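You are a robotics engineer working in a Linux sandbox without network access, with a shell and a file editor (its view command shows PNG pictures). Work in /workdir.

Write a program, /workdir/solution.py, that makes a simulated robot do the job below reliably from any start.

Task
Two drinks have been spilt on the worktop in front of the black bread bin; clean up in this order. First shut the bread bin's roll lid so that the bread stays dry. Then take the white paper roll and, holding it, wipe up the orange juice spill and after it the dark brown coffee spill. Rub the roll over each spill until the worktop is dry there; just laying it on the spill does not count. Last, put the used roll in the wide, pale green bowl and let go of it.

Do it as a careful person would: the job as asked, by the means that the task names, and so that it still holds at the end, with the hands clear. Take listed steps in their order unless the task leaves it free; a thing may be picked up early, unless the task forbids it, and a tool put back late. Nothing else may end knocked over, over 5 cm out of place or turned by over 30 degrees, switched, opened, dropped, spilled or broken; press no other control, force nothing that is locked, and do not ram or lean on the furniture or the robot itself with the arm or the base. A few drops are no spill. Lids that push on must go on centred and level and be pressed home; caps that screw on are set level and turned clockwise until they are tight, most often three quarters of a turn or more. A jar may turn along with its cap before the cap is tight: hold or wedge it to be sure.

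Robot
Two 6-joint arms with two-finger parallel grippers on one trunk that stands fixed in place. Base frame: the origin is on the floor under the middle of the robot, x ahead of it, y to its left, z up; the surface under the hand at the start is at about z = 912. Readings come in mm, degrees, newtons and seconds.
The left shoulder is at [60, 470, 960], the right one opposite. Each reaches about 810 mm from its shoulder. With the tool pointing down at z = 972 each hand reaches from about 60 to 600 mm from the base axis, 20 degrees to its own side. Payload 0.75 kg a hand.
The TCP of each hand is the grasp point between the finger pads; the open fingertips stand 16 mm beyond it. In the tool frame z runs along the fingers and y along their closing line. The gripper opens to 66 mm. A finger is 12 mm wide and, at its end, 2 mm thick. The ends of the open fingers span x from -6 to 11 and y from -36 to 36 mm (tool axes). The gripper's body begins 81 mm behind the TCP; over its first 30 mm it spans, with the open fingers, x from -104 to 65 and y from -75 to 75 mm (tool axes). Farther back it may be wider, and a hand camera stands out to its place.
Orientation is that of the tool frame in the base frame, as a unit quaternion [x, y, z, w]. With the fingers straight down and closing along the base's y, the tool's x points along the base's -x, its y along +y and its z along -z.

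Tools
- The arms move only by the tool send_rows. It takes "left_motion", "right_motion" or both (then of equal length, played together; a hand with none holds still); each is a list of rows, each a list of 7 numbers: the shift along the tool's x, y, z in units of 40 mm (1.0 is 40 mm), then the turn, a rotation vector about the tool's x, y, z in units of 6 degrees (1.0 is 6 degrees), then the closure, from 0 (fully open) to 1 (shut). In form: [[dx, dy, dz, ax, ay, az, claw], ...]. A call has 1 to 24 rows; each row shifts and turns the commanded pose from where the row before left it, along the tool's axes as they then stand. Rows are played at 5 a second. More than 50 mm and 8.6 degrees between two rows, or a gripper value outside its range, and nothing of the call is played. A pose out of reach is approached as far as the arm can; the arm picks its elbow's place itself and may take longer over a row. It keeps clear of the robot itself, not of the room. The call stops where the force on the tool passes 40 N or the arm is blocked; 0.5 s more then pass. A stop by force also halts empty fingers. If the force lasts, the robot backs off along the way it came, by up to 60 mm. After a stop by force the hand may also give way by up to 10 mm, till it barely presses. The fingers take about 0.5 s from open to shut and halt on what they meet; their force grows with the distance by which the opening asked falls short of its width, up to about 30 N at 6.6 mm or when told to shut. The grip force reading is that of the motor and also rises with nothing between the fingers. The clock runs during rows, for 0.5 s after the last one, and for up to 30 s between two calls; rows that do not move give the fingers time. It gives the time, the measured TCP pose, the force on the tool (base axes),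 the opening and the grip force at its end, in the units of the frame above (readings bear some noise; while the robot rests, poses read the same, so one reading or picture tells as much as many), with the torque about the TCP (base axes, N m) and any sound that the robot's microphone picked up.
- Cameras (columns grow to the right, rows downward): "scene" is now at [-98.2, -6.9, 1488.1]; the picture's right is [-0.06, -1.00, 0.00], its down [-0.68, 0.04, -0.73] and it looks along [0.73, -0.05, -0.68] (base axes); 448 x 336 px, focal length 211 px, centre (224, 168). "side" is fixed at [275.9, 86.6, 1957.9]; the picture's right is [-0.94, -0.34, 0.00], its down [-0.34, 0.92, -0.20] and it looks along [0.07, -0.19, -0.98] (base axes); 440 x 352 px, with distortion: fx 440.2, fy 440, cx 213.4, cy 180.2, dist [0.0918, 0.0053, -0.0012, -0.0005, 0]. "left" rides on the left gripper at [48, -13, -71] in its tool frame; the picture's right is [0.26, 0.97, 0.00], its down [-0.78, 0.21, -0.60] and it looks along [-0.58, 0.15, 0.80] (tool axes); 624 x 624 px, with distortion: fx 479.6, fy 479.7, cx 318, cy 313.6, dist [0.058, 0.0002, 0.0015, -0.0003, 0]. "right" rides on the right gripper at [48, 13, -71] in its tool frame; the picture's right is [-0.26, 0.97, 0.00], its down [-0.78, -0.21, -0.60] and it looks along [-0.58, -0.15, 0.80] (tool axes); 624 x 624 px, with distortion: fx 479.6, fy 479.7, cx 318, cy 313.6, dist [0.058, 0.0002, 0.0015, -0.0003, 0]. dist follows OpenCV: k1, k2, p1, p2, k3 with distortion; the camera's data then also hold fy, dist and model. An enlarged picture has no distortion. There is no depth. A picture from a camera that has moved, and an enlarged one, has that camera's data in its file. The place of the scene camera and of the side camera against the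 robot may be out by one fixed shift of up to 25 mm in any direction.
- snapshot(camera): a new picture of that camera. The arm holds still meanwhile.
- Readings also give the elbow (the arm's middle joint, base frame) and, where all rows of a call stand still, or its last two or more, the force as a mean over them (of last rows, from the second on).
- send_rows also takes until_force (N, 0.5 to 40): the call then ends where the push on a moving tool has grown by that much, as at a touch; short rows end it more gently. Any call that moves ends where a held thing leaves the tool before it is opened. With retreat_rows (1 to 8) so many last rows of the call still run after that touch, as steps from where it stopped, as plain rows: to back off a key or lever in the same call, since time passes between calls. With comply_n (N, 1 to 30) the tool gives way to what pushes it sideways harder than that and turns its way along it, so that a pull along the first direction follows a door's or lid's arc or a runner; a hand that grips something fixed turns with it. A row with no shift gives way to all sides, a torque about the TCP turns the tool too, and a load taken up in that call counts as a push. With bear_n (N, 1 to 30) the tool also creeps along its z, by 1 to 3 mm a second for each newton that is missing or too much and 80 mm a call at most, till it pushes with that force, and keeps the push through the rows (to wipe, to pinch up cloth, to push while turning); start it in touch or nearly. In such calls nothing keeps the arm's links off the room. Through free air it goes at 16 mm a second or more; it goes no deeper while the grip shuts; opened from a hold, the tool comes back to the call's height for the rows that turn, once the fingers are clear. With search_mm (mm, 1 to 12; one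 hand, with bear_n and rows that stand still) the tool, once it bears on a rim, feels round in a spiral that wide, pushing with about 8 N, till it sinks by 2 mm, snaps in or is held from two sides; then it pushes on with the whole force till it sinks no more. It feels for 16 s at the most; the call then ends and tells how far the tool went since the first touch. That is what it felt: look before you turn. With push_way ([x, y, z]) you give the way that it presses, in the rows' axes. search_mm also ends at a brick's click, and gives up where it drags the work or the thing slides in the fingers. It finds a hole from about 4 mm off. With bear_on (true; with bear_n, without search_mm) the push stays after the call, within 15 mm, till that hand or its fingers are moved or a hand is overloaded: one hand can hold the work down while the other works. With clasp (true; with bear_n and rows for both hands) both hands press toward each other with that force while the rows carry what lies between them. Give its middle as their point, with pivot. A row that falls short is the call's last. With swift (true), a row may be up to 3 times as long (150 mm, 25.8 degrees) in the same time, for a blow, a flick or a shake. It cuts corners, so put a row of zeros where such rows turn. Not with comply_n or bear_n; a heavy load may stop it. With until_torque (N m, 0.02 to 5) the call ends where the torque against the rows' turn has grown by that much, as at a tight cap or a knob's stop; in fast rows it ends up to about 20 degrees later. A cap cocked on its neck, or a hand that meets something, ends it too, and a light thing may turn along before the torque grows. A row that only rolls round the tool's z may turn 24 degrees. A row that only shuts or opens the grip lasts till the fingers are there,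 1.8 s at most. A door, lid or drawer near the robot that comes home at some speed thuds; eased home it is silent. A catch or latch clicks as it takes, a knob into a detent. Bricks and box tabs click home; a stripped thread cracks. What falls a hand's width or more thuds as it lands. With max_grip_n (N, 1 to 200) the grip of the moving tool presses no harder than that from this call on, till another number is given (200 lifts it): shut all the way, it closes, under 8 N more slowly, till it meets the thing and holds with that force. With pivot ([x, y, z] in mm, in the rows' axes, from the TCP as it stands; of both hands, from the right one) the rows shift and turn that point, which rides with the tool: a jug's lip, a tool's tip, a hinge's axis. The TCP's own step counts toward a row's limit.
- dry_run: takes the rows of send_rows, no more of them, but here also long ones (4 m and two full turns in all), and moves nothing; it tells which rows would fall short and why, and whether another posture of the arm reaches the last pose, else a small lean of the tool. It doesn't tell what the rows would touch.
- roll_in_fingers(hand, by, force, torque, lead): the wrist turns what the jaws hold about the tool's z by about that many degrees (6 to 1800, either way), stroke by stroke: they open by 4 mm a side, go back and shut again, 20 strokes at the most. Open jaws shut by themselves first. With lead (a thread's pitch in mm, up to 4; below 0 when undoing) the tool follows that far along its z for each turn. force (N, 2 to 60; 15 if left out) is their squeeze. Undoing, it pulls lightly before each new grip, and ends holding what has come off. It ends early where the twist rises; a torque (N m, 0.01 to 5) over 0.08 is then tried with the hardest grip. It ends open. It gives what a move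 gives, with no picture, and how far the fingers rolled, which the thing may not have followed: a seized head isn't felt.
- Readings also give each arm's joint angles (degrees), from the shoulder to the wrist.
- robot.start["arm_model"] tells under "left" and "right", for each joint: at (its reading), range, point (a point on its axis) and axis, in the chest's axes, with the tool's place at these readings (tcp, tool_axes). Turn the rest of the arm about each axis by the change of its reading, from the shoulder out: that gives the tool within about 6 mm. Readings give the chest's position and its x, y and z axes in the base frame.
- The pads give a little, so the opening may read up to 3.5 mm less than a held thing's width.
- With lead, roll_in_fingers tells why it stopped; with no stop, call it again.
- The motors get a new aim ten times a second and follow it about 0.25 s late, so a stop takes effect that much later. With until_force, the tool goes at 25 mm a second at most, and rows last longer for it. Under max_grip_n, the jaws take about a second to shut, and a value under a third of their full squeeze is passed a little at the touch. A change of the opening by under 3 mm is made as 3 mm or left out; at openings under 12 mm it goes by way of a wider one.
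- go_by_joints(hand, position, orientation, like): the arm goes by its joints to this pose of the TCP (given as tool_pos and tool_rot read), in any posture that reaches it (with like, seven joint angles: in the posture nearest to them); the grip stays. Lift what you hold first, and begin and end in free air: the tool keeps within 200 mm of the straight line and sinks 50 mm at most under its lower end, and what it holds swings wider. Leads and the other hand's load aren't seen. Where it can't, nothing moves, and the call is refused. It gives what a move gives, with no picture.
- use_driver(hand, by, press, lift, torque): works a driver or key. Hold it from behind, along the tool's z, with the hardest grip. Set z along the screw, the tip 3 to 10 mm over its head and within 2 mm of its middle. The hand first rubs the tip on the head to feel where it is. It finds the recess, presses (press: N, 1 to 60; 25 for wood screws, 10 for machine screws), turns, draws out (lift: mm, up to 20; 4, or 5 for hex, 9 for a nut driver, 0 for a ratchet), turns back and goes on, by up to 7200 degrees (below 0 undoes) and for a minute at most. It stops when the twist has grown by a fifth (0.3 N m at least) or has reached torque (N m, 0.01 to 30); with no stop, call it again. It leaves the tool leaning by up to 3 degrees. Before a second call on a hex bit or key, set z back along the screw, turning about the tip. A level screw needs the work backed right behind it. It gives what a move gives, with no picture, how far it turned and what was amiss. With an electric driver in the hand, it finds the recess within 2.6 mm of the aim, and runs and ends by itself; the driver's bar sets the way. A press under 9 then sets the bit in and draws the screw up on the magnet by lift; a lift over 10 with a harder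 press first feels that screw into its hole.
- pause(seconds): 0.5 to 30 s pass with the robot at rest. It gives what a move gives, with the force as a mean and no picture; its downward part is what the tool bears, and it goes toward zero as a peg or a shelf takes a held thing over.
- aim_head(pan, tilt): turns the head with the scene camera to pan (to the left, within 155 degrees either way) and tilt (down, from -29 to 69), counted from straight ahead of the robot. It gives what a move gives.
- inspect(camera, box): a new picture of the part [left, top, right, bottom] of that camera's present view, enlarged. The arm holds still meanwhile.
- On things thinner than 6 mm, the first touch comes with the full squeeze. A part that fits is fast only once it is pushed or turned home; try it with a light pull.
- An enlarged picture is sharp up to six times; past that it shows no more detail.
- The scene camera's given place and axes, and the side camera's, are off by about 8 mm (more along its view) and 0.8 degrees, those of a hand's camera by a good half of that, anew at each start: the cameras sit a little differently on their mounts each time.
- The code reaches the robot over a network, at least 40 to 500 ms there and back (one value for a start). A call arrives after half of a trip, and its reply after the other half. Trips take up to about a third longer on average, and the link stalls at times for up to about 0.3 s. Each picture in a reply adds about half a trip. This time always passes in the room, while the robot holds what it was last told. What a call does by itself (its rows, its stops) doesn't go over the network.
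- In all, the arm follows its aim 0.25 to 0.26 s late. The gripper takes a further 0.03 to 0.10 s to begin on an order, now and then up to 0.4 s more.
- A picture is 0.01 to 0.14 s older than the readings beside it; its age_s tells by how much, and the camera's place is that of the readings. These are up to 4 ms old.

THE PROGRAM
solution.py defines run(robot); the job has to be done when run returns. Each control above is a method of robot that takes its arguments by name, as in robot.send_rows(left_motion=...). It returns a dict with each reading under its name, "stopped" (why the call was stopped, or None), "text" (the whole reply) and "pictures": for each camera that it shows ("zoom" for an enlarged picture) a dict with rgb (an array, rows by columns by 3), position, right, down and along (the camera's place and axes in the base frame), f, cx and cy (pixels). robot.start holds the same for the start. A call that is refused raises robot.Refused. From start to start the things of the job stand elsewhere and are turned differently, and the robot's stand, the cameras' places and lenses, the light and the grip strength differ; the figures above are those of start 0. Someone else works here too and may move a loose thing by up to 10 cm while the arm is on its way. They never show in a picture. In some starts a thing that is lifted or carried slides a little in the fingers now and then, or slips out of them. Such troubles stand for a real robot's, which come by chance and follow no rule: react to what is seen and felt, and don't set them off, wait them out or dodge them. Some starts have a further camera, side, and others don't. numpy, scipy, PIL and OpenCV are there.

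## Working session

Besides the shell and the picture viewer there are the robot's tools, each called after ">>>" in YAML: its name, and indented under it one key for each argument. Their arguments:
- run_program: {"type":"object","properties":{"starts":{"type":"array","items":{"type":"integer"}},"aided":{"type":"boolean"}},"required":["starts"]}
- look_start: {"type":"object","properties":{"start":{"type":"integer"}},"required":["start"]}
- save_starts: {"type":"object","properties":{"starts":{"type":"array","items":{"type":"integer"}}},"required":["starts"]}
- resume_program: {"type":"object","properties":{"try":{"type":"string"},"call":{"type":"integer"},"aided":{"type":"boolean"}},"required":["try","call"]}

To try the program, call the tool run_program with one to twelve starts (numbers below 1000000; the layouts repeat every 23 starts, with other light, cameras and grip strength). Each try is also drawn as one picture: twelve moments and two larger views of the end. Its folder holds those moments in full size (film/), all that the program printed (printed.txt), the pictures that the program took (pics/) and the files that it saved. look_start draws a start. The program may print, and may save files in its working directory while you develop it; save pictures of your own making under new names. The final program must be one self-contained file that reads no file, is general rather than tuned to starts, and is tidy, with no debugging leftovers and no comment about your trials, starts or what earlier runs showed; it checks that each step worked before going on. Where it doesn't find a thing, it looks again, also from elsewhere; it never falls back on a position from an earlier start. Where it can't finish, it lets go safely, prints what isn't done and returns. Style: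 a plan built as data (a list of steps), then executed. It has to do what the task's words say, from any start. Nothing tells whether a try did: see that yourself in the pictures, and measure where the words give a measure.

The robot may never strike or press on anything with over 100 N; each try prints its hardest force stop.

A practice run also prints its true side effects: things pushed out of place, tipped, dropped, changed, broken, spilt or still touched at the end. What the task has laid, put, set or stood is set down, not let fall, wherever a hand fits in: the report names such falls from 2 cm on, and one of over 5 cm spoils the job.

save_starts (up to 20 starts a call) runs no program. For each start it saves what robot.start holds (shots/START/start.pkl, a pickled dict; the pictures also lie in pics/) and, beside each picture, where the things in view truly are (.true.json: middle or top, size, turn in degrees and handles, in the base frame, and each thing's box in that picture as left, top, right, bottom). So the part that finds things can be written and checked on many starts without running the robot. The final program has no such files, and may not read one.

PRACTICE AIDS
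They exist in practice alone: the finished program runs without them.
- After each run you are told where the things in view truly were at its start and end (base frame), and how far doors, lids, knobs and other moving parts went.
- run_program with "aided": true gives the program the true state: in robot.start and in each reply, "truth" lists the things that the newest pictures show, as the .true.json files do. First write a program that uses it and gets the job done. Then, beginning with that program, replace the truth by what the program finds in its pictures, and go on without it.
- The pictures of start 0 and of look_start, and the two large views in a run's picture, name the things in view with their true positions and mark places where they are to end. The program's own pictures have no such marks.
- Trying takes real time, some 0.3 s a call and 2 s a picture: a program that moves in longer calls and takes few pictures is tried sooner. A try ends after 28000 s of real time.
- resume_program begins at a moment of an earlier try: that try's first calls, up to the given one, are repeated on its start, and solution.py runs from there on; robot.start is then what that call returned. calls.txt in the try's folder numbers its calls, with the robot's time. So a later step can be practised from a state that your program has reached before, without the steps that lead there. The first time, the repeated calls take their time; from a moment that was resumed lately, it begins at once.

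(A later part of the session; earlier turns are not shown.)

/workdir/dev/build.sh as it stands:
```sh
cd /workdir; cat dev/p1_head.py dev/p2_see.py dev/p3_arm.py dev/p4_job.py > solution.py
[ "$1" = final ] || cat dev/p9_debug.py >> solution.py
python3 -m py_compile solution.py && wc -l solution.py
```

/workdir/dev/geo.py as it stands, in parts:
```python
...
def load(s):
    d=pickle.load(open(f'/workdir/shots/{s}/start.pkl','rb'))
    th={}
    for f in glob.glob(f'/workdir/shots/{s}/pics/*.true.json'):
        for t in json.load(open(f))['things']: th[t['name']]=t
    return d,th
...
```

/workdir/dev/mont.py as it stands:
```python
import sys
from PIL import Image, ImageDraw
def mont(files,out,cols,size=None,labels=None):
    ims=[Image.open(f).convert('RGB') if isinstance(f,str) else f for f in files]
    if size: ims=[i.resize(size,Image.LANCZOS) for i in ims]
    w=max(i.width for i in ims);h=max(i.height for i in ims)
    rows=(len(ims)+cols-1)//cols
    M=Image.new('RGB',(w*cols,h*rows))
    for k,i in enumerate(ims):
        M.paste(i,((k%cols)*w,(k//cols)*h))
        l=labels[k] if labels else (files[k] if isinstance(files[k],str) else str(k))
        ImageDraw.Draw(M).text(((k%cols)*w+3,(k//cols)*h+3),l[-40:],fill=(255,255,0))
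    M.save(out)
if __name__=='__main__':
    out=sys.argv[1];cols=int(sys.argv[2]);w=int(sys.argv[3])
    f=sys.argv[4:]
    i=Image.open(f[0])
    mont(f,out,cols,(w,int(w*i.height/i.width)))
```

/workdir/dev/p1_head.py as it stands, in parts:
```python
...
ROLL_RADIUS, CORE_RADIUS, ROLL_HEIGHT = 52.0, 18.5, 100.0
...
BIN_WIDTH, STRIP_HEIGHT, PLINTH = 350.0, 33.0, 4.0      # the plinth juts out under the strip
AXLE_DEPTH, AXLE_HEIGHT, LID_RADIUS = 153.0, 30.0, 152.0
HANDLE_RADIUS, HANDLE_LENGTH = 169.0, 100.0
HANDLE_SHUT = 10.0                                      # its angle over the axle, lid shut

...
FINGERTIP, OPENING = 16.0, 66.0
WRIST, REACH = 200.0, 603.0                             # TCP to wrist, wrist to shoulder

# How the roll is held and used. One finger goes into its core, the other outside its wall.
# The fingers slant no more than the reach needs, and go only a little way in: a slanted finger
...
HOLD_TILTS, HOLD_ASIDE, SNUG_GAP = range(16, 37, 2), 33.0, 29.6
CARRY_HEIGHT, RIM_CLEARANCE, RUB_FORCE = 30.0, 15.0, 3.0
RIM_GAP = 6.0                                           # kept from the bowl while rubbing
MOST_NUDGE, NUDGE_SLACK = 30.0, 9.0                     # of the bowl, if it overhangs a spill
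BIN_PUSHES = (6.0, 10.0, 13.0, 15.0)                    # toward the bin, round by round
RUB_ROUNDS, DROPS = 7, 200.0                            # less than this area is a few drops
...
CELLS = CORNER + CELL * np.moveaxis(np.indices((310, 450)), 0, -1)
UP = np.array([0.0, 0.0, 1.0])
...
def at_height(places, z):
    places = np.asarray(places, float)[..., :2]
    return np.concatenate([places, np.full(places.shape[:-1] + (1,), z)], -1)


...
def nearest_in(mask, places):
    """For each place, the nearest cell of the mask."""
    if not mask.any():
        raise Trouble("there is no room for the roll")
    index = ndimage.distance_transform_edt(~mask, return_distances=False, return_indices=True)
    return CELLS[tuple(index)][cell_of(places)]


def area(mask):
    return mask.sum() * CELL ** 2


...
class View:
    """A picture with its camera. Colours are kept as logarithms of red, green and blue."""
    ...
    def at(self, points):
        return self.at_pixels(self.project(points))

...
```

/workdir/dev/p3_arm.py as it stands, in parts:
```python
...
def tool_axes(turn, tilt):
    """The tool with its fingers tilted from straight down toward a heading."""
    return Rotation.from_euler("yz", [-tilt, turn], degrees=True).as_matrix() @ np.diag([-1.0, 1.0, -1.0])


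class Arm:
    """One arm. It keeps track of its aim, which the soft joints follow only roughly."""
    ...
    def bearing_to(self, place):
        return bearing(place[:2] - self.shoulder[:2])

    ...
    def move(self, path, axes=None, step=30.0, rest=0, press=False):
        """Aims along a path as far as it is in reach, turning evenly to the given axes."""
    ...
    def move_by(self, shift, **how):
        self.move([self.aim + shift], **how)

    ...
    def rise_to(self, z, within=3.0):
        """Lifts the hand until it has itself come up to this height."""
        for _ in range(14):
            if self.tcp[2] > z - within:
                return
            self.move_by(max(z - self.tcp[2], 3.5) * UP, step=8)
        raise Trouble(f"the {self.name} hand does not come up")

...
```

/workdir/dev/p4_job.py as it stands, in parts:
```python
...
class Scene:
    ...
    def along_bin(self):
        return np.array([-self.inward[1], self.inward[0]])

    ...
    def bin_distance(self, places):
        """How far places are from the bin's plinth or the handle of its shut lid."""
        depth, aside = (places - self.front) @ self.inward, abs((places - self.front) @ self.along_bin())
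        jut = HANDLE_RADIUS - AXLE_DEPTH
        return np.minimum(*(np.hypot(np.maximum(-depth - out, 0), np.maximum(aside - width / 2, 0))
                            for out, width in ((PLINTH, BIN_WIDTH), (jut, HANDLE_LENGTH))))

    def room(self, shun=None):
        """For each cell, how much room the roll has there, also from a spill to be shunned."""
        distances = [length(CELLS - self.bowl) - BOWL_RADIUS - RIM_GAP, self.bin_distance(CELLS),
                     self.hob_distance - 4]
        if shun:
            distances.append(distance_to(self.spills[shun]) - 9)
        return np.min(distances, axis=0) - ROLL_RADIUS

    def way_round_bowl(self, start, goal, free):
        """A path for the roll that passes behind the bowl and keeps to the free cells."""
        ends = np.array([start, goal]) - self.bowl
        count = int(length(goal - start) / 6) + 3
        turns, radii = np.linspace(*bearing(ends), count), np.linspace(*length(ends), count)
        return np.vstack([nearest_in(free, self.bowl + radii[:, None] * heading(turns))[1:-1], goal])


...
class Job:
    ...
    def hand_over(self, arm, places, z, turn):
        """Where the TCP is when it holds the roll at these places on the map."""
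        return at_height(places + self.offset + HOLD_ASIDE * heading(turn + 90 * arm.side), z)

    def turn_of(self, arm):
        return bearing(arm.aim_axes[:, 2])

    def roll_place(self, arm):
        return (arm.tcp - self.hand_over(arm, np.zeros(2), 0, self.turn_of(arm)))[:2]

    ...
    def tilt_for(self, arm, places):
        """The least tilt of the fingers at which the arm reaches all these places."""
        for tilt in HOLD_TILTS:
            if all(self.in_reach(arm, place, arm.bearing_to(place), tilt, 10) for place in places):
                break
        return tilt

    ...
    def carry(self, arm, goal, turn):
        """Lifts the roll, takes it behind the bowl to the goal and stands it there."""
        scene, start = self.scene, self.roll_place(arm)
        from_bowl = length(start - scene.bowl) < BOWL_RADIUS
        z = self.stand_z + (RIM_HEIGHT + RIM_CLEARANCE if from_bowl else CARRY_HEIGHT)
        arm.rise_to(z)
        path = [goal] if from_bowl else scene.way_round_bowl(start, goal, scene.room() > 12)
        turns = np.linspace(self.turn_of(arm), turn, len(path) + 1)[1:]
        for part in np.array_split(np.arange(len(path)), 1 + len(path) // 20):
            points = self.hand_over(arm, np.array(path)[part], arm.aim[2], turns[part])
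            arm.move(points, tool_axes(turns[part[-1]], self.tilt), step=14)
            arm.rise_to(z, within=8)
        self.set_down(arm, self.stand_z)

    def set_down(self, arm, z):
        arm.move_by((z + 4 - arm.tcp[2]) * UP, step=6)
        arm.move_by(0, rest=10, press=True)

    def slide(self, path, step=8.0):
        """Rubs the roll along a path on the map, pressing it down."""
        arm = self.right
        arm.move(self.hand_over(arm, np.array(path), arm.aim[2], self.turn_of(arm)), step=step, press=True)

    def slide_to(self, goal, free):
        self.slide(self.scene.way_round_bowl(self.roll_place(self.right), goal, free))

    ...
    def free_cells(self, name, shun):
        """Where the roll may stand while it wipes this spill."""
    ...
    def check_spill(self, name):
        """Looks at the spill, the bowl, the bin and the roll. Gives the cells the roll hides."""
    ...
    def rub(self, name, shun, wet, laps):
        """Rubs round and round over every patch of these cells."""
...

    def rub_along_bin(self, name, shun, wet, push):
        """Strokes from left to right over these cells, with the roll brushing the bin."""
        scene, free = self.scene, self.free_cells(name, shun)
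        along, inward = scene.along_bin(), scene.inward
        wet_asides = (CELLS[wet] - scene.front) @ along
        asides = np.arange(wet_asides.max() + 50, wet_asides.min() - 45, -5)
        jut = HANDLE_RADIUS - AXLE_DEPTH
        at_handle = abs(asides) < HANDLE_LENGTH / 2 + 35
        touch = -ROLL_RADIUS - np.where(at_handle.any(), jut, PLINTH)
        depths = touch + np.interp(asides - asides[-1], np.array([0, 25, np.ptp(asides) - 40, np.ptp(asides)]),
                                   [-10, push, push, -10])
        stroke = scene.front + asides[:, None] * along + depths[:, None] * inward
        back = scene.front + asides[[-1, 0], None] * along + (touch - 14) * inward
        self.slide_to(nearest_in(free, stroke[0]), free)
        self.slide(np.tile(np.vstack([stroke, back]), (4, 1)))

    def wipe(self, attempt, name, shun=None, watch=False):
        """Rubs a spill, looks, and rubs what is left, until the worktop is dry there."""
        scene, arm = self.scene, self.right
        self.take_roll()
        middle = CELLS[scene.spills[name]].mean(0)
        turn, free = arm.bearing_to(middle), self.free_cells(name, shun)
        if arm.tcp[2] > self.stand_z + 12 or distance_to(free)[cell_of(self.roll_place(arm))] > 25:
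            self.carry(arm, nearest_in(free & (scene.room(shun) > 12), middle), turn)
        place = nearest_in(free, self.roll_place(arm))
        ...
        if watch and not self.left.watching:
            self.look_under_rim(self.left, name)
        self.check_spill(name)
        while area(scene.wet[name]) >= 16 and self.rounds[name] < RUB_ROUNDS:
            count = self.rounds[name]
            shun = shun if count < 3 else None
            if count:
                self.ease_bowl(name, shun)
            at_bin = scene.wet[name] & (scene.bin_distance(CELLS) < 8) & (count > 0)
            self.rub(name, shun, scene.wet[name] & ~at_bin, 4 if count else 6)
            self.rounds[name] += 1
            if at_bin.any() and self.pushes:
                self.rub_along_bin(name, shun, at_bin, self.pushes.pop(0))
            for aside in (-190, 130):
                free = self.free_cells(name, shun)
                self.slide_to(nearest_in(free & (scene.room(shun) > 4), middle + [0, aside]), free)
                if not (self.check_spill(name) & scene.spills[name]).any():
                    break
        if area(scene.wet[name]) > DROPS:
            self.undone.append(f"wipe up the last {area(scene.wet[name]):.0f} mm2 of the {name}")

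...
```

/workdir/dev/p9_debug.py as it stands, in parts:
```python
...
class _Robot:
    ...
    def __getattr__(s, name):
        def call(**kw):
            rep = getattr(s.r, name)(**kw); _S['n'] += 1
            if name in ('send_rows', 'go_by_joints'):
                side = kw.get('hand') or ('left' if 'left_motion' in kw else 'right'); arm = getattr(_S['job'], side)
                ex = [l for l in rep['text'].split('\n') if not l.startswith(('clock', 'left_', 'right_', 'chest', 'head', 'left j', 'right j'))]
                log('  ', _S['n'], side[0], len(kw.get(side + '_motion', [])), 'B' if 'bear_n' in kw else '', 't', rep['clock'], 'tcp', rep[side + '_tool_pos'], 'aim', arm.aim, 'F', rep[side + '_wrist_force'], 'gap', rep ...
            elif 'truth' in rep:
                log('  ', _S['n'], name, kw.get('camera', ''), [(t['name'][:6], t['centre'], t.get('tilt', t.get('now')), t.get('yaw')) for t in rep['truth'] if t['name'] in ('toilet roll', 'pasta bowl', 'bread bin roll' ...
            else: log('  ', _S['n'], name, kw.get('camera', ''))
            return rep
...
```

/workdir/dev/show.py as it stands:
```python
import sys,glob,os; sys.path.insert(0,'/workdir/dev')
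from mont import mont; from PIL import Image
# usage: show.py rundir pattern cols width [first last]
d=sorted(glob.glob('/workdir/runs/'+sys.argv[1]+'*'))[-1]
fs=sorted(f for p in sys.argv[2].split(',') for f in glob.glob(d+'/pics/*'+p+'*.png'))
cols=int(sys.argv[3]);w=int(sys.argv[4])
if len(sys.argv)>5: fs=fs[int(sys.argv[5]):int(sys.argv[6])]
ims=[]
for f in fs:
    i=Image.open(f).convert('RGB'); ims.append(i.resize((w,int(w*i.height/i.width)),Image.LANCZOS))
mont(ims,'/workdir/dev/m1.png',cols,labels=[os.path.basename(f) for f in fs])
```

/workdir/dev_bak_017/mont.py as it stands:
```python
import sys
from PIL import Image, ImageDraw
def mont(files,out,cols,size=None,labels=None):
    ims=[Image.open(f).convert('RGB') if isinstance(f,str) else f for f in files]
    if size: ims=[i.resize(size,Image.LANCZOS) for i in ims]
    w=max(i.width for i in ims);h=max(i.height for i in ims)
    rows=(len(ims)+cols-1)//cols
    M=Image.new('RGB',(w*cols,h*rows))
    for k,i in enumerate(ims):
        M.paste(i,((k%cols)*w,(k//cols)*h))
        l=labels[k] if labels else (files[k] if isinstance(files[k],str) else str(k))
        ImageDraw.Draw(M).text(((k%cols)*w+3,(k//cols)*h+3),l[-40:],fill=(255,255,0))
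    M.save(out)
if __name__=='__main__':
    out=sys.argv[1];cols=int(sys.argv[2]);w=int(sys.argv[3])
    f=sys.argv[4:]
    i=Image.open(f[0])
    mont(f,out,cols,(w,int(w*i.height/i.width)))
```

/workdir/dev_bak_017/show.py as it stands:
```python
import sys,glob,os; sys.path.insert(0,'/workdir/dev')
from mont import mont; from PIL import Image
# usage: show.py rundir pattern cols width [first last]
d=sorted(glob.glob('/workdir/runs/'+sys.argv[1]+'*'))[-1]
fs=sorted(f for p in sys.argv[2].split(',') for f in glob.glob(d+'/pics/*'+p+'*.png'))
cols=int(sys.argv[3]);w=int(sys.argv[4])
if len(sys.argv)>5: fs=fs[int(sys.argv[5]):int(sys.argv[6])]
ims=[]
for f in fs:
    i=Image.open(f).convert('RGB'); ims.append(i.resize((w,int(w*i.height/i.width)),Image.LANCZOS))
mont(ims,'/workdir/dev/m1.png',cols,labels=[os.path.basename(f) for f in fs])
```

>>> resume_program:
  try: "018_start0"
  call: 117
  aided: true

```text
start 0: the program ran to its end; ended at 386 s after 36 calls; force stops 4, the hardest at 40 N; side effects: none; picture: runs/020_start0/film.png
truly, at the start (base frame, mm): bread bin roll middle [772.0, -175.0, 1076.0], turned to 48.0 degrees (shut 0.0, open 68.0); toilet roll middle [354.0, 58.0, 962.0], turned -164.0 degrees; pasta bowl4 top [340.0, -170.0, 919.0], turned 0.0 degrees; checked tea towel middle [368.0, 390.0, 982.0], its own corners [[377.0, 264.0, 931.0], [393.0, 476.0, 920.0], [349.0, 515.0, 969.0], [361.0, 284.0, 941.0]], 25% lying open; pasta bowl middle [340.0, -170.0, 935.0], turned 0.0 degrees; food tub middle [485.0, 463.0, 978.0], turned 0.0 degrees; food tub middle [485.0, 465.0, 961.0], turned 0.0 degrees; glass middle [538.0, 303.0, 978.0], turned 0.0 degrees; dish rack middle [577.0, 395.0, 976.0], turned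 0.0 degrees; mixing bowl middle [650.0, 467.0, 983.0], turned 0.0 degrees; dish brush middle [677.0, 645.0, 1030.0], turned 1.0 degrees; bowl middle [650.0, 322.0, 964.0], turned 0.0 degrees
truly, at the end (base frame, mm): bread bin roll middle [660.0, -227.0, 1037.0], turned to -0.0 degrees (shut 0.0, open 68.0); toilet roll middle [460.0, -37.0, 963.0], turned -148.0 degrees; pasta bowl4 top [329.0, -156.0, 919.0], turned 1.0 degrees; slice of bread middle [713.0, -138.0, 925.0]; bread bin middle [728.0, -217.0, 1005.0], turned -82.0 degrees; slice of bread middle [736.0, -276.0, 925.0]; pasta bowl middle [329.0, -156.0, 935.0], turned 1.0 degrees; glass middle [538.0, 303.0, 978.0], turned 0.0 degrees; checked tea towel middle [368.0, 390.0, 982.0], its own corners [[377.0, 264.0, 931.0], [393.0, 476.0, 920.0], [349.0, 515.0, 969.0], [361.0, 284.0, 941.0]], 25% lying open; bowl middle [650.0, 322.0, 964.0], turned 0.0 degrees; washing machine soap drawer middle [332.0, 102.0, 770.0], slid to 0.0 (shut 0.0, open 200.0); washing machine program dial middle [241.0, -66.0, 776.0], turned to -0.0 degrees (shut 0.0, open 315.0); dish rack middle [577.0, 395.0, 976.0], turned 0.0 degrees; food tub middle [485.0, 463.0, 978.0], turned 0.0 degrees; food tub middle [485.0, 465.0, 961.0], turned 0.0 degrees; large frying pan middle [592.0, -530.0, 954.0], turned 154.0 degrees
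truly, parts that move: bread bin roll turns from 0 (shut) to 68 (open) degrees: 48 at the start, -0 to 48.7 on the way, -0 at the end; oven function knob turns from 0 (shut) to 270 (open) degrees: 0 at the start, 0 to 0 on the way, 0 at the end; oven temperature knob turns from 0 (shut) to 260 (open) degrees: 0 at the start, 0 to 0 on the way, 0 at the end; washing machine program dial turns from 0 (shut) to 315 (open) degrees: -0 at the start, -0 to -0 on the way, -0 at the end; washing machine soap drawer slides from 0 (shut) to 200 (open) mm: 0 at the start, 0 to 0 on the way, 0 at the end
```

```bash
cd /workdir && cat runs/020*/log.txt; python3 dev/show.py 020 zoom 3 448 -6 999
```

```text
572 mid tcp [ 561.9 -156.1 1009.6] F [11.8, 17.4, 20.5] gap 29.2 roll [542.0, -127.0, 965.0] 5 lid [670.0, -175.0, 1037.0] -0.0
572 end tcp [ 549.7 -328.  1010. ] F [17.3, 6.8, 10.1] gap 29.5 roll [532.0, -300.0, 965.0] 4 lid [670.0, -179.0, 1037.0] -0.0
578 mid tcp [ 566.1 -146.3 1010.5] F [10.5, 21.9, 21.4] gap 29.2 roll [547.0, -115.0, 968.0] 9 lid [670.0, -179.0, 1037.0] -0.0
578 end tcp [ 551.8 -326.1 1012.4] F [16.9, 6.5, 8.8] gap 29.2 roll [538.0, -290.0, 973.0] 15 lid [665.0, -210.0, 1037.0] -0.0
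584 mid tcp [ 575.8 -153.1 1013.4] F [7.1, 15.0, 26.3] gap 31.3 roll [557.0, -123.0, 974.0] 18 lid [671.0, -209.0, 1037.0] -0.0
584 the roll slipped out

590 mid tcp [ 584.8 -143.1  944.6] F [24.4, 26.0, 16.0] gap 0.0 roll [488.0, -87.0, 974.0] 113 lid [670.0, -212.0, 1037.0] -0.0
590 stopped: stopped in row 6 (right hand): the force on the tool pass
596 stopped: stopped in row 9 (right hand): the force on the tool pass
```

View /workdir/dev/m1.png

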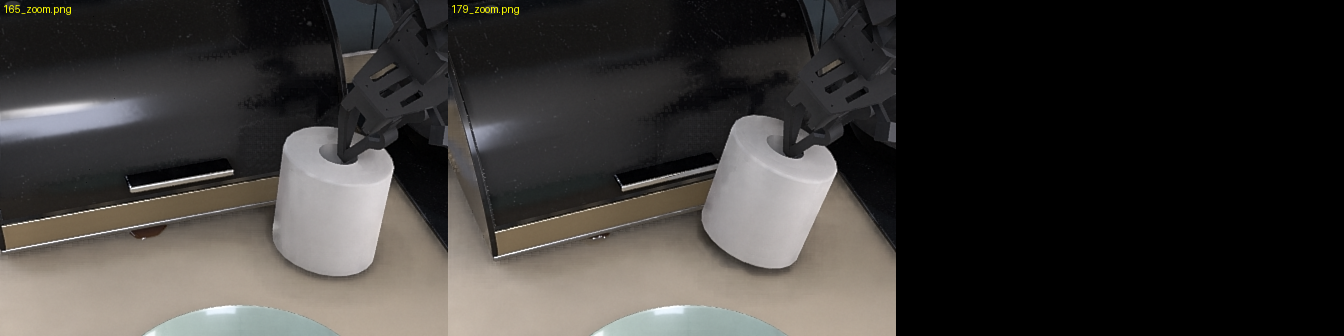

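```bash
cd /workdir && cat > dev/x4.py <<'EOF'
def run(robot):
    np.set_printoptions(precision=1, suppress=True)
    st=robot.aim_head(pan=-17,tilt=45)
    class R: start=st; send_rows=robot.send_rows
    a=Arm(R,'right'); f=open('log.txt','w'); a.closure=1.0; a.holding=True
    last={}; rd=a.read
    def read(r): last.update(r); rd(r)
    a.read=read
    def look(tag):
        rep=robot.aim_head(pan=-17,tilt=45)
        t={x['name']:x for x in rep['truth']}
        f.write(f"{tag} tcp {a.tcp} F {last['right_wrist_force']} gap {a.gap} roll {t['toilet roll']['centre']} {t['toilet roll']['tilt']} lid {t['bread bin roll']['centre']} {t['bread bin roll'].get('now')}\n"); f.flush()
    def go(pts,step=8,axes=None): a.move(at_height(np.array(pts,float),a.aim[2]),axes,step=step,press=True)
    ax0=tool_axes(35,28)
    robot.inspect(camera='scene',box=[185,105,245,150])
    for lean in (0,4,8,12):
        ax=Rotation.from_euler('y',-lean,degrees=True).as_matrix()@ax0
        x=563-38*np.sin(np.radians(lean))+4
        go([[540,-200]],axes=ax0); 
        a.move([at_height([530,-180],a.aim[2]+52*np.sin(np.radians(lean)))],ax,step=2,press=True); look(f'{lean} leaned')
        go([[x,-175]],step=4); go([[x,-160],[x,-195]]*4+[[x,-170]],step=5); look(f'{lean} mid')
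        go([[535,-190],[535,-320]]); go([[535,-330]],step=2,axes=ax0); look(f'{lean} end')
        robot.inspect(camera='scene',box=[185,105,245,150])
EOF
cat dev/p1_head.py dev/p2_see.py dev/p3_arm.py dev/x4.py > solution.py
```

```text
(no output)
```

>>> resume_program:
  try: "018_start0"
  call: 117
  aided: true

```text
start 0: the program ran to its end; ended at 423 s after 50 calls; force stops 0; side effects: toilet roll4 is still touched; picture: runs/021_start0/film.png
truly, at the start (base frame, mm): bread bin roll middle [772.0, -175.0, 1076.0], turned to 48.0 degrees (shut 0.0, open 68.0); toilet roll middle [354.0, 58.0, 962.0], turned -164.0 degrees; pasta bowl4 top [340.0, -170.0, 919.0], turned 0.0 degrees; checked tea towel middle [368.0, 390.0, 982.0], its own corners [[377.0, 264.0, 931.0], [393.0, 476.0, 920.0], [349.0, 515.0, 969.0], [361.0, 284.0, 941.0]], 25% lying open; pasta bowl middle [340.0, -170.0, 935.0], turned 0.0 degrees; food tub middle [485.0, 463.0, 978.0], turned 0.0 degrees; food tub middle [485.0, 465.0, 961.0], turned 0.0 degrees; glass middle [538.0, 303.0, 978.0], turned 0.0 degrees; dish rack middle [577.0, 395.0, 976.0], turned 0.0 degrees; mixing bowl middle [650.0, 467.0, 983.0], turned 0.0 degrees; dish brush middle [677.0, 645.0, 1030.0], turned 1.0 degrees; bowl middle [650.0, 322.0, 964.0], turned 0.0 degrees
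truly, at the end (base frame, mm): bread bin roll middle [674.0, -172.0, 1037.0], turned to -0.0 degrees (shut 0.0, open 68.0); toilet roll middle [526.0, -304.0, 965.0], turned 150.0 degrees; pasta bowl4 top [329.0, -156.0, 919.0], turned 1.0 degrees; large frying pan middle [592.0, -530.0, 954.0], turned 154.0 degrees; glass middle [538.0, 303.0, 978.0], turned 0.0 degrees; bread bin middle [743.0, -173.0, 1005.0], turned -91.0 degrees; pasta bowl middle [329.0, -156.0, 935.0], turned 1.0 degrees; checked tea towel middle [368.0, 390.0, 982.0], its own corners [[377.0, 264.0, 931.0], [393.0, 476.0, 920.0], [349.0, 515.0, 969.0], [361.0, 284.0, 941.0]], 25% lying open; bowl middle [650.0, 322.0, 964.0], turned 0.0 degrees; washing machine soap drawer middle [332.0, 102.0, 770.0], slid to 0.0 (shut 0.0, open 200.0); dish rack middle [577.0, 395.0, 976.0], turned 0.0 degrees; food tub middle [485.0, 463.0, 978.0], turned 0.0 degrees; food tub middle [485.0, 465.0, 961.0], turned 0.0 degrees; oven function knob middle [268.0, -550.0, 788.0], turned to 0.0 degrees (shut 0.0, open 270.0); washing machine program dial middle [241.0, -66.0, 776.0], turned to -0.0 degrees (shut 0.0, open 315.0); mixing bowl middle [650.0, 467.0, 983.0], turned 0.0 degrees
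truly, parts that move: bread bin roll turns from 0 (shut) to 68 (open) degrees: 48 at the start, -0 to 48 on the way, -0 at the end; washing machine soap drawer slides from 0 (shut) to 200 (open) mm: 0 at the start, 0 to 0 on the way, 0 at the end; oven function knob turns from 0 (shut) to 270 (open) degrees: 0 at the start, 0 to 0 on the way, 0 at the end; washing machine program dial turns from 0 (shut) to 315 (open) degrees: -0 at the start, -0 to -0 on the way, -0 at the end
```

```bash
cd /workdir && cat runs/021*/log.txt; python3 dev/show.py 021 zoom 3 448 -5 999
```

```text
0 leaned tcp [ 535.9 -193.4 1010.7] F [-7.1, -9.9, 9.5] gap 29.5 roll [516.0, -165.0, 962.0] 1 lid [670.0, -175.0, 1037.0] -0.0
0 mid tcp [ 564.4 -181.5 1010. ] F [-25.1, -15.6, 2.9] gap 29.5 roll [545.0, -155.0, 963.0] 1 lid [672.0, -173.0, 1037.0] -0.0
0 end tcp [ 535.  -326.2 1011.8] F [15.4, 7.4, 10.6] gap 29.5 roll [520.0, -294.0, 968.0] 9 lid [672.0, -173.0, 1037.0] -0.0
4 leaned tcp [ 535.8 -188.9 1012.1] F [11.8, 4.5, 13.7] gap 29.5 roll [516.0, -160.0, 962.0] 1 lid [672.0, -173.0, 1037.0] -0.0
4 mid tcp [ 563.5 -180.  1012.1] F [-23.7, -16.9, 2.7] gap 29.5 roll [545.0, -154.0, 962.0] 1 lid [673.0, -173.0, 1037.0] -0.0
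4 end tcp [ 534.5 -329.5 1014.9] F [-8.9, 1.2, 6.5] gap 28.4 roll [522.0, -294.0, 973.0] 15 lid [673.0, -173.0, 1037.0] -0.0
8 leaned tcp [ 539.1 -189.  1014.3] F [17.4, 6.4, 11.7] gap 29.2 roll [522.0, -165.0, 963.0] 1 lid [673.0, -173.0, 1037.0] -0.0
8 mid tcp [ 563.9 -179.4 1012.5] F [-18.3, -13.6, 3.1] gap 29.5 roll [547.0, -155.0, 962.0] 1 lid [673.0, -173.0, 1037.0] -0.0
8 end tcp [ 538.  -329.7 1012.5] F [-13.8, -0.9, 3.0] gap 28.8 roll [520.0, -304.0, 964.0] 4 lid [673.0, -173.0, 1037.0] -0.0
12 leaned tcp [ 541.6 -187.9 1017.3] F [15.7, 5.6, 9.6] gap 29.2 roll [528.0, -166.0, 966.0] 4 lid [673.0, -173.0, 1037.0] -0.0
12 mid tcp [ 564.9 -178.8 1013.5] F [-22.6, -14.9, 3.9] gap 29.9 roll [549.0, -157.0, 962.0] 0 lid [674.0, -172.0, 1038.0] 0.1
12 end tcp [ 543.4 -331.4 1014.1] F [-13.1, -0.3, 6.3] gap 29.2 roll [526.0, -304.0, 965.0] 4 lid [674.0, -172.0, 1037.0] -0.0
```

View /workdir/dev/m1.png

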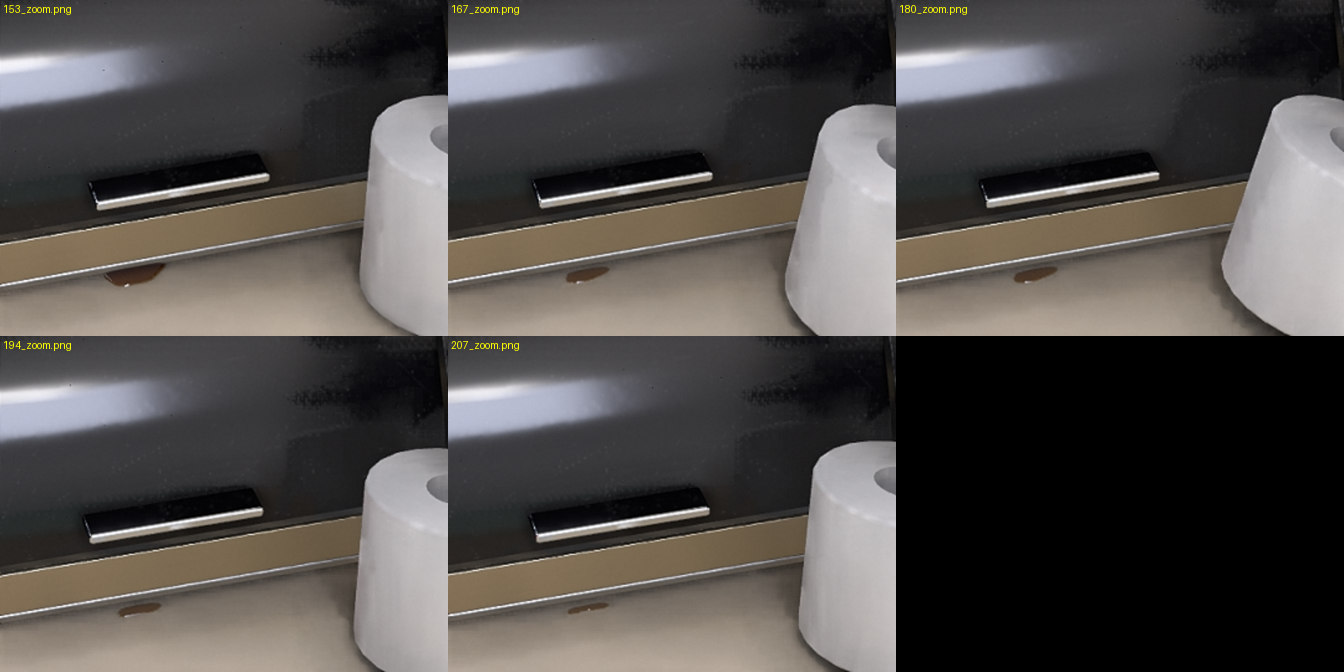

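```bash
cd /workdir && cat > dev/ed.py <<'EOF'
H,SE,A,J,D='/workdir/dev/p1_head.py','/workdir/dev/p2_see.py','/workdir/dev/p3_arm.py','/workdir/dev/p4_job.py','/workdir/dev/p9_debug.py'
def sub(path, old, new, n=1):
    s=open(path).read(); assert s.count(old)==n, (path, old[:60], s.count(old)); open(path,'w').write(s.replace(old,new))
def between(path,a,b,new):
    s=open(path).read(); assert s.count(a)==1,(a,s.count(a)); i=s.index(a); k=s.index(b,i); open(path,'w').write(s[:i]+new+s[k:])
EOF
python3 - <<'EOF'
import sys; sys.path.insert(0,'/workdir/dev')
from ed import *
sub(H,'''HANDLE_SHUT = 10.0 ''','''HANDLE_JUT = HANDLE_RADIUS - AXLE_DEPTH                 # before the strip, lid shut
HANDLE_SHUT = 10.0 ''')
sub(H,'''WRIST, REACH = 200.0, 603.0                             # TCP to wrist, wrist to shoulder
''','''WRIST, REACH = 200.0, 603.0                             # TCP to wrist, wrist to shoulder
EASY_SPARE = 32.0                                       # nearer full reach, friction reads as force
''')
sub(H,'BIN_PUSHES = (6.0, 10.0, 13.0, 15.0)  ','BIN_PUSHES = (7.0, 11.0, 13.0, 15.0)  ')
sub(H,'CARRY_HEIGHT, RIM_CLEARANCE, RUB_FORCE = 30.0, 15.0, 3.0','CARRY_HEIGHT, CARRY_LEAN, RIM_CLEARANCE, RUB_FORCE = 30.0, 7.0, 15.0, 3.0')
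sub(J,'''        jut = HANDLE_RADIUS - AXLE_DEPTH
        return np.minimum''','''        return np.minimum''')
sub(J,'(jut, HANDLE_LENGTH)','(HANDLE_JUT, HANDLE_LENGTH)')
sub(J,'''"""The least tilt of the fingers at which the arm reaches all these places."""''','''"""The least tilt of the fingers at which the arm reaches all these places with ease."""''')
sub(J,'arm.bearing_to(place), tilt, 10)','arm.bearing_to(place), tilt, EASY_SPARE)')
between(J,'''        arm.rise_to(z)
        path = [goal] if''','    def set_down','''        arm.rise_to(z - 15)
        arm.move([arm.aim + 15 * UP], tool_axes(self.turn_of(arm), self.tilt + CARRY_LEAN), step=6)
        arm.rise_to(z)
        path = [goal] if from_bowl else scene.way_round_bowl(start, goal, scene.room() > 12)
        turns = np.linspace(self.turn_of(arm), turn, len(path) + 1)[1:]
        for part in np.array_split(np.arange(len(path)), 1 + len(path) // 20):
            points = self.hand_over(arm, np.array(path)[part], arm.aim[2], turns[part])
            arm.move(points, tool_axes(turns[part[-1]], self.tilt + CARRY_LEAN), step=14)
            arm.rise_to(z, within=8)
        self.set_down(arm, self.stand_z)

''')
sub(J,'''        arm.move_by((z + 4 - arm.tcp[2]) * UP, step=6)
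''','''        arm.move_by((z + 4 - arm.tcp[2]) * UP, axes=tool_axes(self.turn_of(arm), self.tilt), step=6)
''')
between(J,'    def rub_along_bin','    def wipe(','''    def rub_along_bin(self, name, shun, wet, push):
        """Rubs to and fro over these cells, brushing the bin but never its handle's ends."""
        scene, end = self.scene, HANDLE_LENGTH / 2
        asides = (CELLS[wet] - scene.front) @ scene.along_bin()
        for first, last, jut in ((10 - end, end - 10, HANDLE_JUT), (end + 40, BIN_WIDTH / 2, PLINTH),
                                 (-BIN_WIDTH / 2, -end - 40, PLINTH)):
            near = asides[(asides > first - 18) & (asides < last + 18)]
            if len(near):
                right = np.clip(near.min() - 15, first, last - 35)
                left = np.clip(near.max() + 15, right + 35, last)
                marks = np.array([[right, -10]] + [[right, push - 3], [left, push - 3], [left, push], [right, push]] * 6
                                 + [[right, -14]]) - [0, ROLL_RADIUS + jut]
                path = scene.front + marks @ [scene.along_bin(), scene.inward]
                self.slide_to(path[0], self.free_cells(name, shun))
                self.slide(path, step=5)

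    def stand_aside(self, name, shun, place):
        """Slides the roll out of the cameras' way. A last short stroke back sets it upright."""
        free = self.free_cells(name, shun)
        goal = nearest_in(free & (self.scene.room(shun) > 4), place)
        path = self.scene.way_round_bowl(self.roll_place(self.right), goal, free)
        self.slide([*path, *path[:-5:-1]])

''')
between(J,'''            at_bin = scene.wet[name] & (scene.bin''','''        if area(scene.wet[name]) > DROPS''','''            at_bin = scene.wet[name] & (scene.bin_distance(CELLS) < 8) & (count > 0)
            if not self.pushes and not (scene.wet[name] & ~at_bin).any():
                break
            self.rub(name, shun, scene.wet[name] & ~at_bin, 4 if count else 6)
            self.rounds[name] += 1
            if at_bin.any() and self.pushes:
                self.rub_along_bin(name, shun, at_bin, self.pushes.pop(0))
            for aside in (-200, 130):
                self.stand_aside(name, shun, middle + [0, aside])
                if not (self.check_spill(name) & scene.spills[name]).any():
                    break
''')
sub(D,"('toilet roll', 'pasta bowl', 'bread bin roll')])","('toilet roll', 'pasta bowl', 'bread bin roll')])")
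EOF
bash dev/build.sh; python3 - <<'EOF'
# rectified view of the spills in all layouts
import sys,pickle,json,numpy as np,cv2
sys.path.insert(0,'/workdir'); sys.path.insert(0,'/workdir/dev')
src=open('/workdir/dev/p1_head.py').read(); exec(src)
from mont import mont; from PIL import Image
ims=[];lab=[]
for n in range(23):
    s=pickle.load(open(f'/workdir/shots/{n}/start.pkl','rb'))
    cam='side' if 'side' in s['pictures'] else 'scene'
    t=json.load(open(f'/workdir/shots/{n}/pics/000_scene.true.json')); t=t if isinstance(t,list) else t.get('things',t)
    lid=[x for x in t if x['name']=='bread bin roll'][0]['centre']
    g=np.stack(np.meshgrid(lid[0]-120-np.arange(0,300,1.5),lid[1]+130-np.arange(0,375,1.5),indexing='ij'),-1)
    v=View(s['pictures'][cam]); im=np.nan_to_num(np.exp(v.at(at_height(g,912)))-8).clip(0,255).astype(np.uint8)
    ims.append(Image.fromarray(im)); lab.append(f'{n} {cam}')
mont(ims,'/workdir/dev/m1.png',6,labels=lab)
EOF
```

```text
1168 solution.py
```

View /workdir/dev/m1.png

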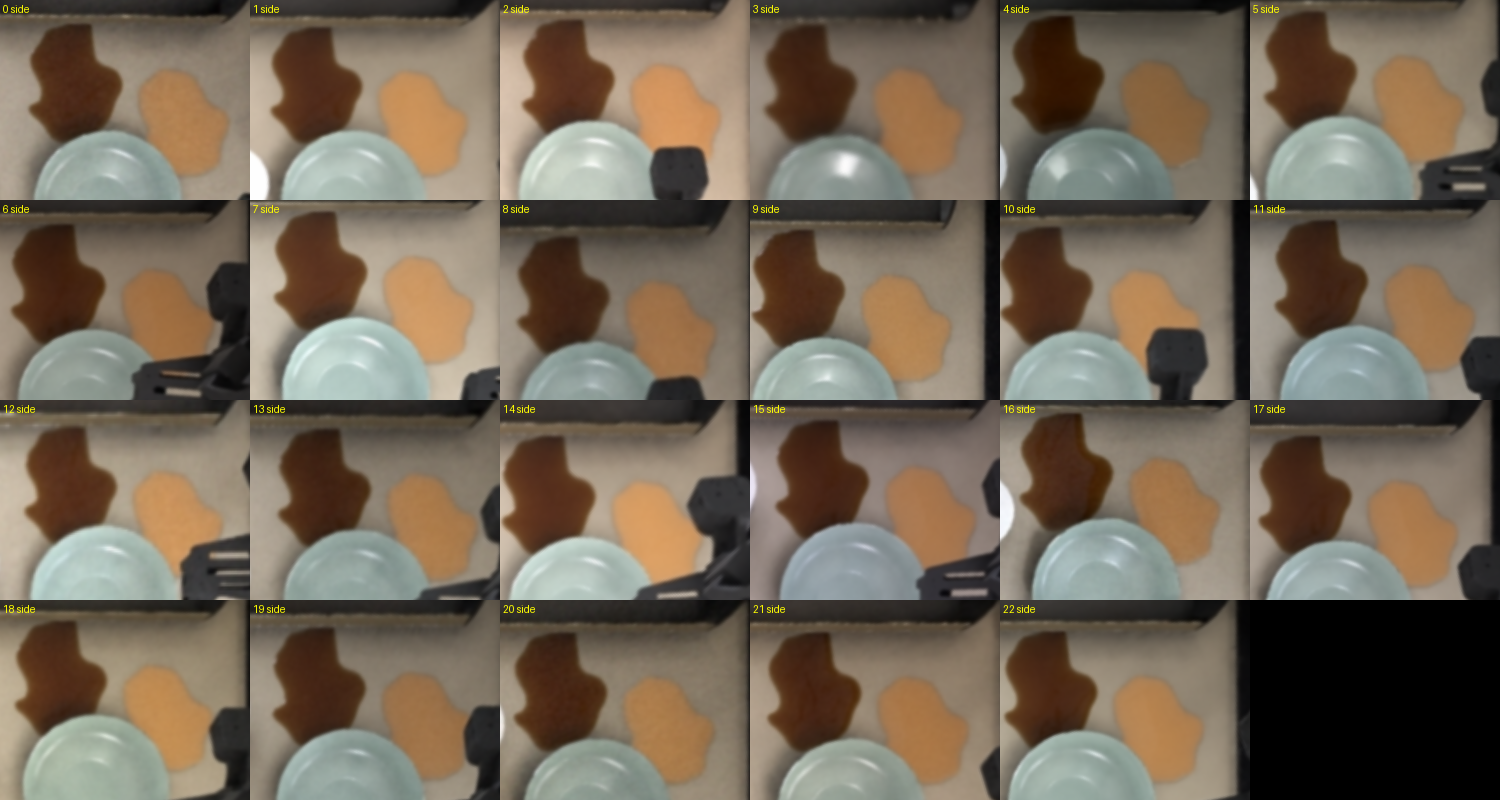

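>>> run_program:
  starts: [24,26,41]
  aided: true

```text
start 24: the program ran to its end; ended at 467 s after 175 calls; force stops 0; side effects: none; picture: runs/022_start24/film.png
truly, at the start (base frame, mm): bread bin roll middle [822.0, -175.0, 1076.0], turned to 48.0 degrees (shut 0.0, open 68.0); toilet roll middle [410.0, 20.0, 962.0], turned -6.0 degrees; pasta bowl4 top [390.0, -170.0, 919.0], turned 0.0 degrees; checked tea towel middle [418.0, 390.0, 982.0], its own corners [[427.0, 264.0, 931.0], [443.0, 476.0, 920.0], [399.0, 515.0, 969.0], [411.0, 284.0, 941.0]], 25% lying open; pasta bowl middle [390.0, -170.0, 935.0], turned 0.0 degrees; food tub middle [535.0, 463.0, 978.0], turned 0.0 degrees; food tub middle [535.0, 465.0, 961.0], turned 0.0 degrees; glass middle [588.0, 303.0, 978.0], turned 0.0 degrees; washing machine power button middle [299.0, -289.0, 776.0], slid to -0.0 (shut 0.0, open 2.0); dish rack middle [627.0, 395.0, 976.0], turned 0.0 degrees; washing machine program dial middle [291.0, -66.0, 776.0], turned to -0.0 degrees (shut 0.0, open 315.0); washing machine start button middle [299.0, -344.0, 776.0], slid to -0.0 (shut 0.0, open 2.0); mixing bowl middle [700.0, 467.0, 983.0], turned 0.0 degrees
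truly, at the end (base frame, mm): bread bin roll middle [729.0, -170.0, 1037.0], turned to -0.0 degrees (shut 0.0, open 68.0); toilet roll middle [375.0, -154.0, 969.0], turned -34.0 degrees; pasta bowl4 top [379.0, -156.0, 919.0], turned -1.0 degrees; checked tea towel middle [418.0, 390.0, 982.0], its own corners [[427.0, 264.0, 931.0], [443.0, 476.0, 920.0], [399.0, 515.0, 969.0], [411.0, 284.0, 941.0]], 25% lying open; food tub middle [535.0, 463.0, 978.0], turned 0.0 degrees; food tub middle [535.0, 465.0, 961.0], turned 0.0 degrees; glass middle [588.0, 303.0, 978.0], turned 0.0 degrees; oven function knob middle [318.0, -550.0, 788.0], turned to 0.0 degrees (shut 0.0, open 270.0); pasta bowl middle [379.0, -156.0, 935.0], turned -1.0 degrees; dish rack middle [627.0, 395.0, 976.0], turned 0.0 degrees; mixing bowl middle [700.0, 467.0, 983.0], turned 0.0 degrees
truly, parts that move: bread bin roll turns from 0 (shut) to 68 (open) degrees: 48 at the start, -0 to 48.9 on the way, -0 at the end; washing machine power button slides from 0 (shut) to 2 (open) mm: -0 at the start, -0 to -0 on the way, -0 at the end; washing machine program dial turns from 0 (shut) to 315 (open) degrees: -0 at the start, -0 to -0 on the way, -0 at the end; washing machine start button slides from 0 (shut) to 2 (open) mm: -0 at the start, -0 to -0 on the way, -0 at the end; oven function knob turns from 0 (shut) to 270 (open) degrees: 0 at the start, 0 to 0 on the way, 0 at the end; oven temperature knob turns from 0 (shut) to 260 (open) degrees: 0 at the start, 0 to 0 on the way, 0 at the end; left wall socket switch turns from -7 (shut) to 7 (open) degrees: 7 at the start, 7 to 7 on the way, 7 at the end; washing machine soap drawer slides from 0 (shut) to 200 (open) mm: 0 at the start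, 0 to 0 on the way, 0 at the end
Done.

start 26: the program ran to its end; ended at 498 s after 202 calls; force stops 3, the hardest at 40 N; side effects: none; picture: runs/022_start26/film.png
truly, at the start (base frame, mm): bread bin roll middle [822.0, -175.0, 1076.0], turned to 48.0 degrees (shut 0.0, open 68.0); toilet roll middle [482.0, 41.0, 962.0], turned 45.0 degrees; pasta bowl4 top [390.0, -170.0, 919.0], turned 0.0 degrees; checked tea towel middle [418.0, 390.0, 982.0], its own corners [[427.0, 264.0, 931.0], [443.0, 476.0, 920.0], [399.0, 515.0, 969.0], [411.0, 284.0, 941.0]], 25% lying open; pasta bowl middle [390.0, -170.0, 935.0], turned 0.0 degrees; food tub middle [535.0, 463.0, 978.0], turned 0.0 degrees; food tub middle [535.0, 465.0, 961.0], turned 0.0 degrees; glass middle [588.0, 303.0, 978.0], turned 0.0 degrees; washing machine power button middle [299.0, -289.0, 776.0], slid to -0.0 (shut 0.0, open 2.0); dish rack middle [627.0, 395.0, 976.0], turned 0.0 degrees; washing machine program dial middle [291.0, -66.0, 776.0], turned to -0.0 degrees (shut 0.0, open 315.0); washing machine start button middle [299.0, -344.0, 776.0], slid to -0.0 (shut 0.0, open 2.0); mixing bowl middle [700.0, 467.0, 983.0], turned 0.0 degrees
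truly, at the end (base frame, mm): bread bin roll middle [725.0, -172.0, 1037.0], turned to -0.0 degrees (shut 0.0, open 68.0); toilet roll middle [376.0, -158.0, 969.0], turned 14.0 degrees; pasta bowl4 top [379.0, -161.0, 919.0], turned -1.0 degrees; checked tea towel middle [418.0, 390.0, 982.0], its own corners [[427.0, 264.0, 931.0], [443.0, 476.0, 920.0], [399.0, 515.0, 969.0], [411.0, 284.0, 941.0]], 25% lying open; food tub middle [535.0, 463.0, 978.0], turned 0.0 degrees; food tub middle [535.0, 465.0, 961.0], turned 0.0 degrees; glass middle [588.0, 303.0, 978.0], turned 0.0 degrees; oven function knob middle [318.0, -550.0, 788.0], turned to 0.0 degrees (shut 0.0, open 270.0); pasta bowl middle [379.0, -161.0, 935.0], turned -1.0 degrees; dish rack middle [627.0, 395.0, 976.0], turned 0.0 degrees; mixing bowl middle [700.0, 467.0, 983.0], turned 0.0 degrees
truly, parts that move: bread bin roll turns from 0 (shut) to 68 (open) degrees: 48 at the start, -0 to 48.7 on the way, -0 at the end; washing machine power button slides from 0 (shut) to 2 (open) mm: -0 at the start, -0 to -0 on the way, -0 at the end; washing machine program dial turns from 0 (shut) to 315 (open) degrees: -0 at the start, -0 to -0 on the way, -0 at the end; washing machine start button slides from 0 (shut) to 2 (open) mm: -0 at the start, -0 to -0 on the way, -0 at the end; oven function knob turns from 0 (shut) to 270 (open) degrees: 0 at the start, 0 to 0 on the way, 0 at the end; oven temperature knob turns from 0 (shut) to 260 (open) degrees: 0 at the start, 0 to 0 on the way, 0 at the end; left wall socket switch turns from -7 (shut) to 7 (open) degrees: 7 at the start, 7 to 7 on the way, 7 at the end; right wall socket switch turns from -7 (shut) to 7 (open) degrees: 7 at the start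, 7 to 7 on the way, 7 at the end
wipe up the juice: stopped: stopped in row 3 (right hand): the force on the tool passed its limit at 40 N (the readings are from after the stop); the commanded pose is now the measured one
wipe up the juice: stopped: stopped in row 11 (right hand): the force on the tool passed its limit at 40 N (the readings are from after the stop); the commanded pose is now the measured one
wipe up the juice: stopped: stopped in row 10 (right hand): the force on the tool passed its limit at 40 N (the readings are from after the stop); the commanded pose is now the measured one
Done.

start 41: the program ran to its end; ended at 530 s after 188 calls; force stops 0; side effects: none; picture: runs/022_start41/film.png
truly, at the start (base frame, mm): bread bin roll middle [772.0, -175.0, 1076.0], turned to 48.0 degrees (shut 0.0, open 68.0); toilet roll middle [394.0, 36.0, 962.0], turned 13.0 degrees; pasta bowl4 top [356.0, -175.0, 919.0], turned 9.0 degrees; checked tea towel middle [368.0, 390.0, 982.0], its own corners [[377.0, 264.0, 931.0], [393.0, 476.0, 920.0], [349.0, 515.0, 969.0], [361.0, 284.0, 941.0]], 25% lying open; pasta bowl middle [356.0, -175.0, 935.0], turned 9.0 degrees; food tub middle [485.0, 463.0, 978.0], turned 0.0 degrees; food tub middle [485.0, 465.0, 961.0], turned 0.0 degrees; glass middle [538.0, 303.0, 978.0], turned 0.0 degrees; dish rack middle [577.0, 395.0, 976.0], turned 0.0 degrees; mixing bowl middle [650.0, 467.0, 983.0], turned 0.0 degrees; washing machine power button middle [249.0, -289.0, 776.0], slid to -0.0 (shut 0.0, open 2.0); dish brush middle [677.0, 645.0, 1030.0], turned 1.0 degrees; washing machine start button middle [249.0, -344.0, 776.0], slid to -0.0 (shut 0.0, open 2.0); bowl middle [650.0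, 322.0, 964.0], turned 0.0 degrees; washing machine program dial middle [241.0, -66.0, 776.0], turned to -0.0 degrees (shut 0.0, open 315.0)
truly, at the end (base frame, mm): bread bin roll middle [677.0, -170.0, 1037.0], turned to -0.0 degrees (shut 0.0, open 68.0); toilet roll middle [329.0, -151.0, 969.0], turned 6.0 degrees; pasta bowl4 top [334.0, -152.0, 919.0], turned 7.0 degrees; checked tea towel middle [368.0, 390.0, 982.0], its own corners [[377.0, 264.0, 931.0], [393.0, 476.0, 920.0], [349.0, 515.0, 969.0], [361.0, 284.0, 941.0]], 25% lying open; food tub middle [485.0, 463.0, 978.0], turned 0.0 degrees; food tub middle [485.0, 465.0, 961.0], turned 0.0 degrees; glass middle [538.0, 303.0, 978.0], turned 0.0 degrees; dish rack middle [577.0, 395.0, 976.0], turned 0.0 degrees; oven function knob middle [268.0, -550.0, 788.0], turned to 0.0 degrees (shut 0.0, open 270.0); mixing bowl middle [650.0, 467.0, 983.0], turned 0.0 degrees; pasta bowl middle [334.0, -152.0, 935.0], turned 7.0 degrees; large frying pan middle [592.0, -530.0, 954.0], turned 154.0 degrees; dish brush middle [677.0, 645.0, 1030.0], turned 1.0 degrees; bowl middle [650.0, 322.0, 964.0], turned 0.0 degrees
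truly, parts that move: bread bin roll turns from 0 (shut) to 68 (open) degrees: 48 at the start, -0 to 48 on the way, -0 at the end; washing machine power button slides from 0 (shut) to 2 (open) mm: -0 at the start, -0 to -0 on the way, -0 at the end; washing machine start button slides from 0 (shut) to 2 (open) mm: -0 at the start, -0 to -0 on the way, -0 at the end; washing machine program dial turns from 0 (shut) to 315 (open) degrees: -0 at the start, -0 to -0 on the way, -0 at the end; oven function knob turns from 0 (shut) to 270 (open) degrees: 0 at the start, 0 to 0 on the way, 0 at the end; oven temperature knob turns from 0 (shut) to 260 (open) degrees: 0 at the start, 0 to 0 on the way, 0 at the end; left wall socket switch turns from -7 (shut) to 7 (open) degrees: 7 at the start, 7 to 7 on the way, 7 at the end; right wall socket switch turns from -7 (shut) to 7 (open) degrees: 7 at the start, 7 to 7 on the way, 7 at the end
Done.
```

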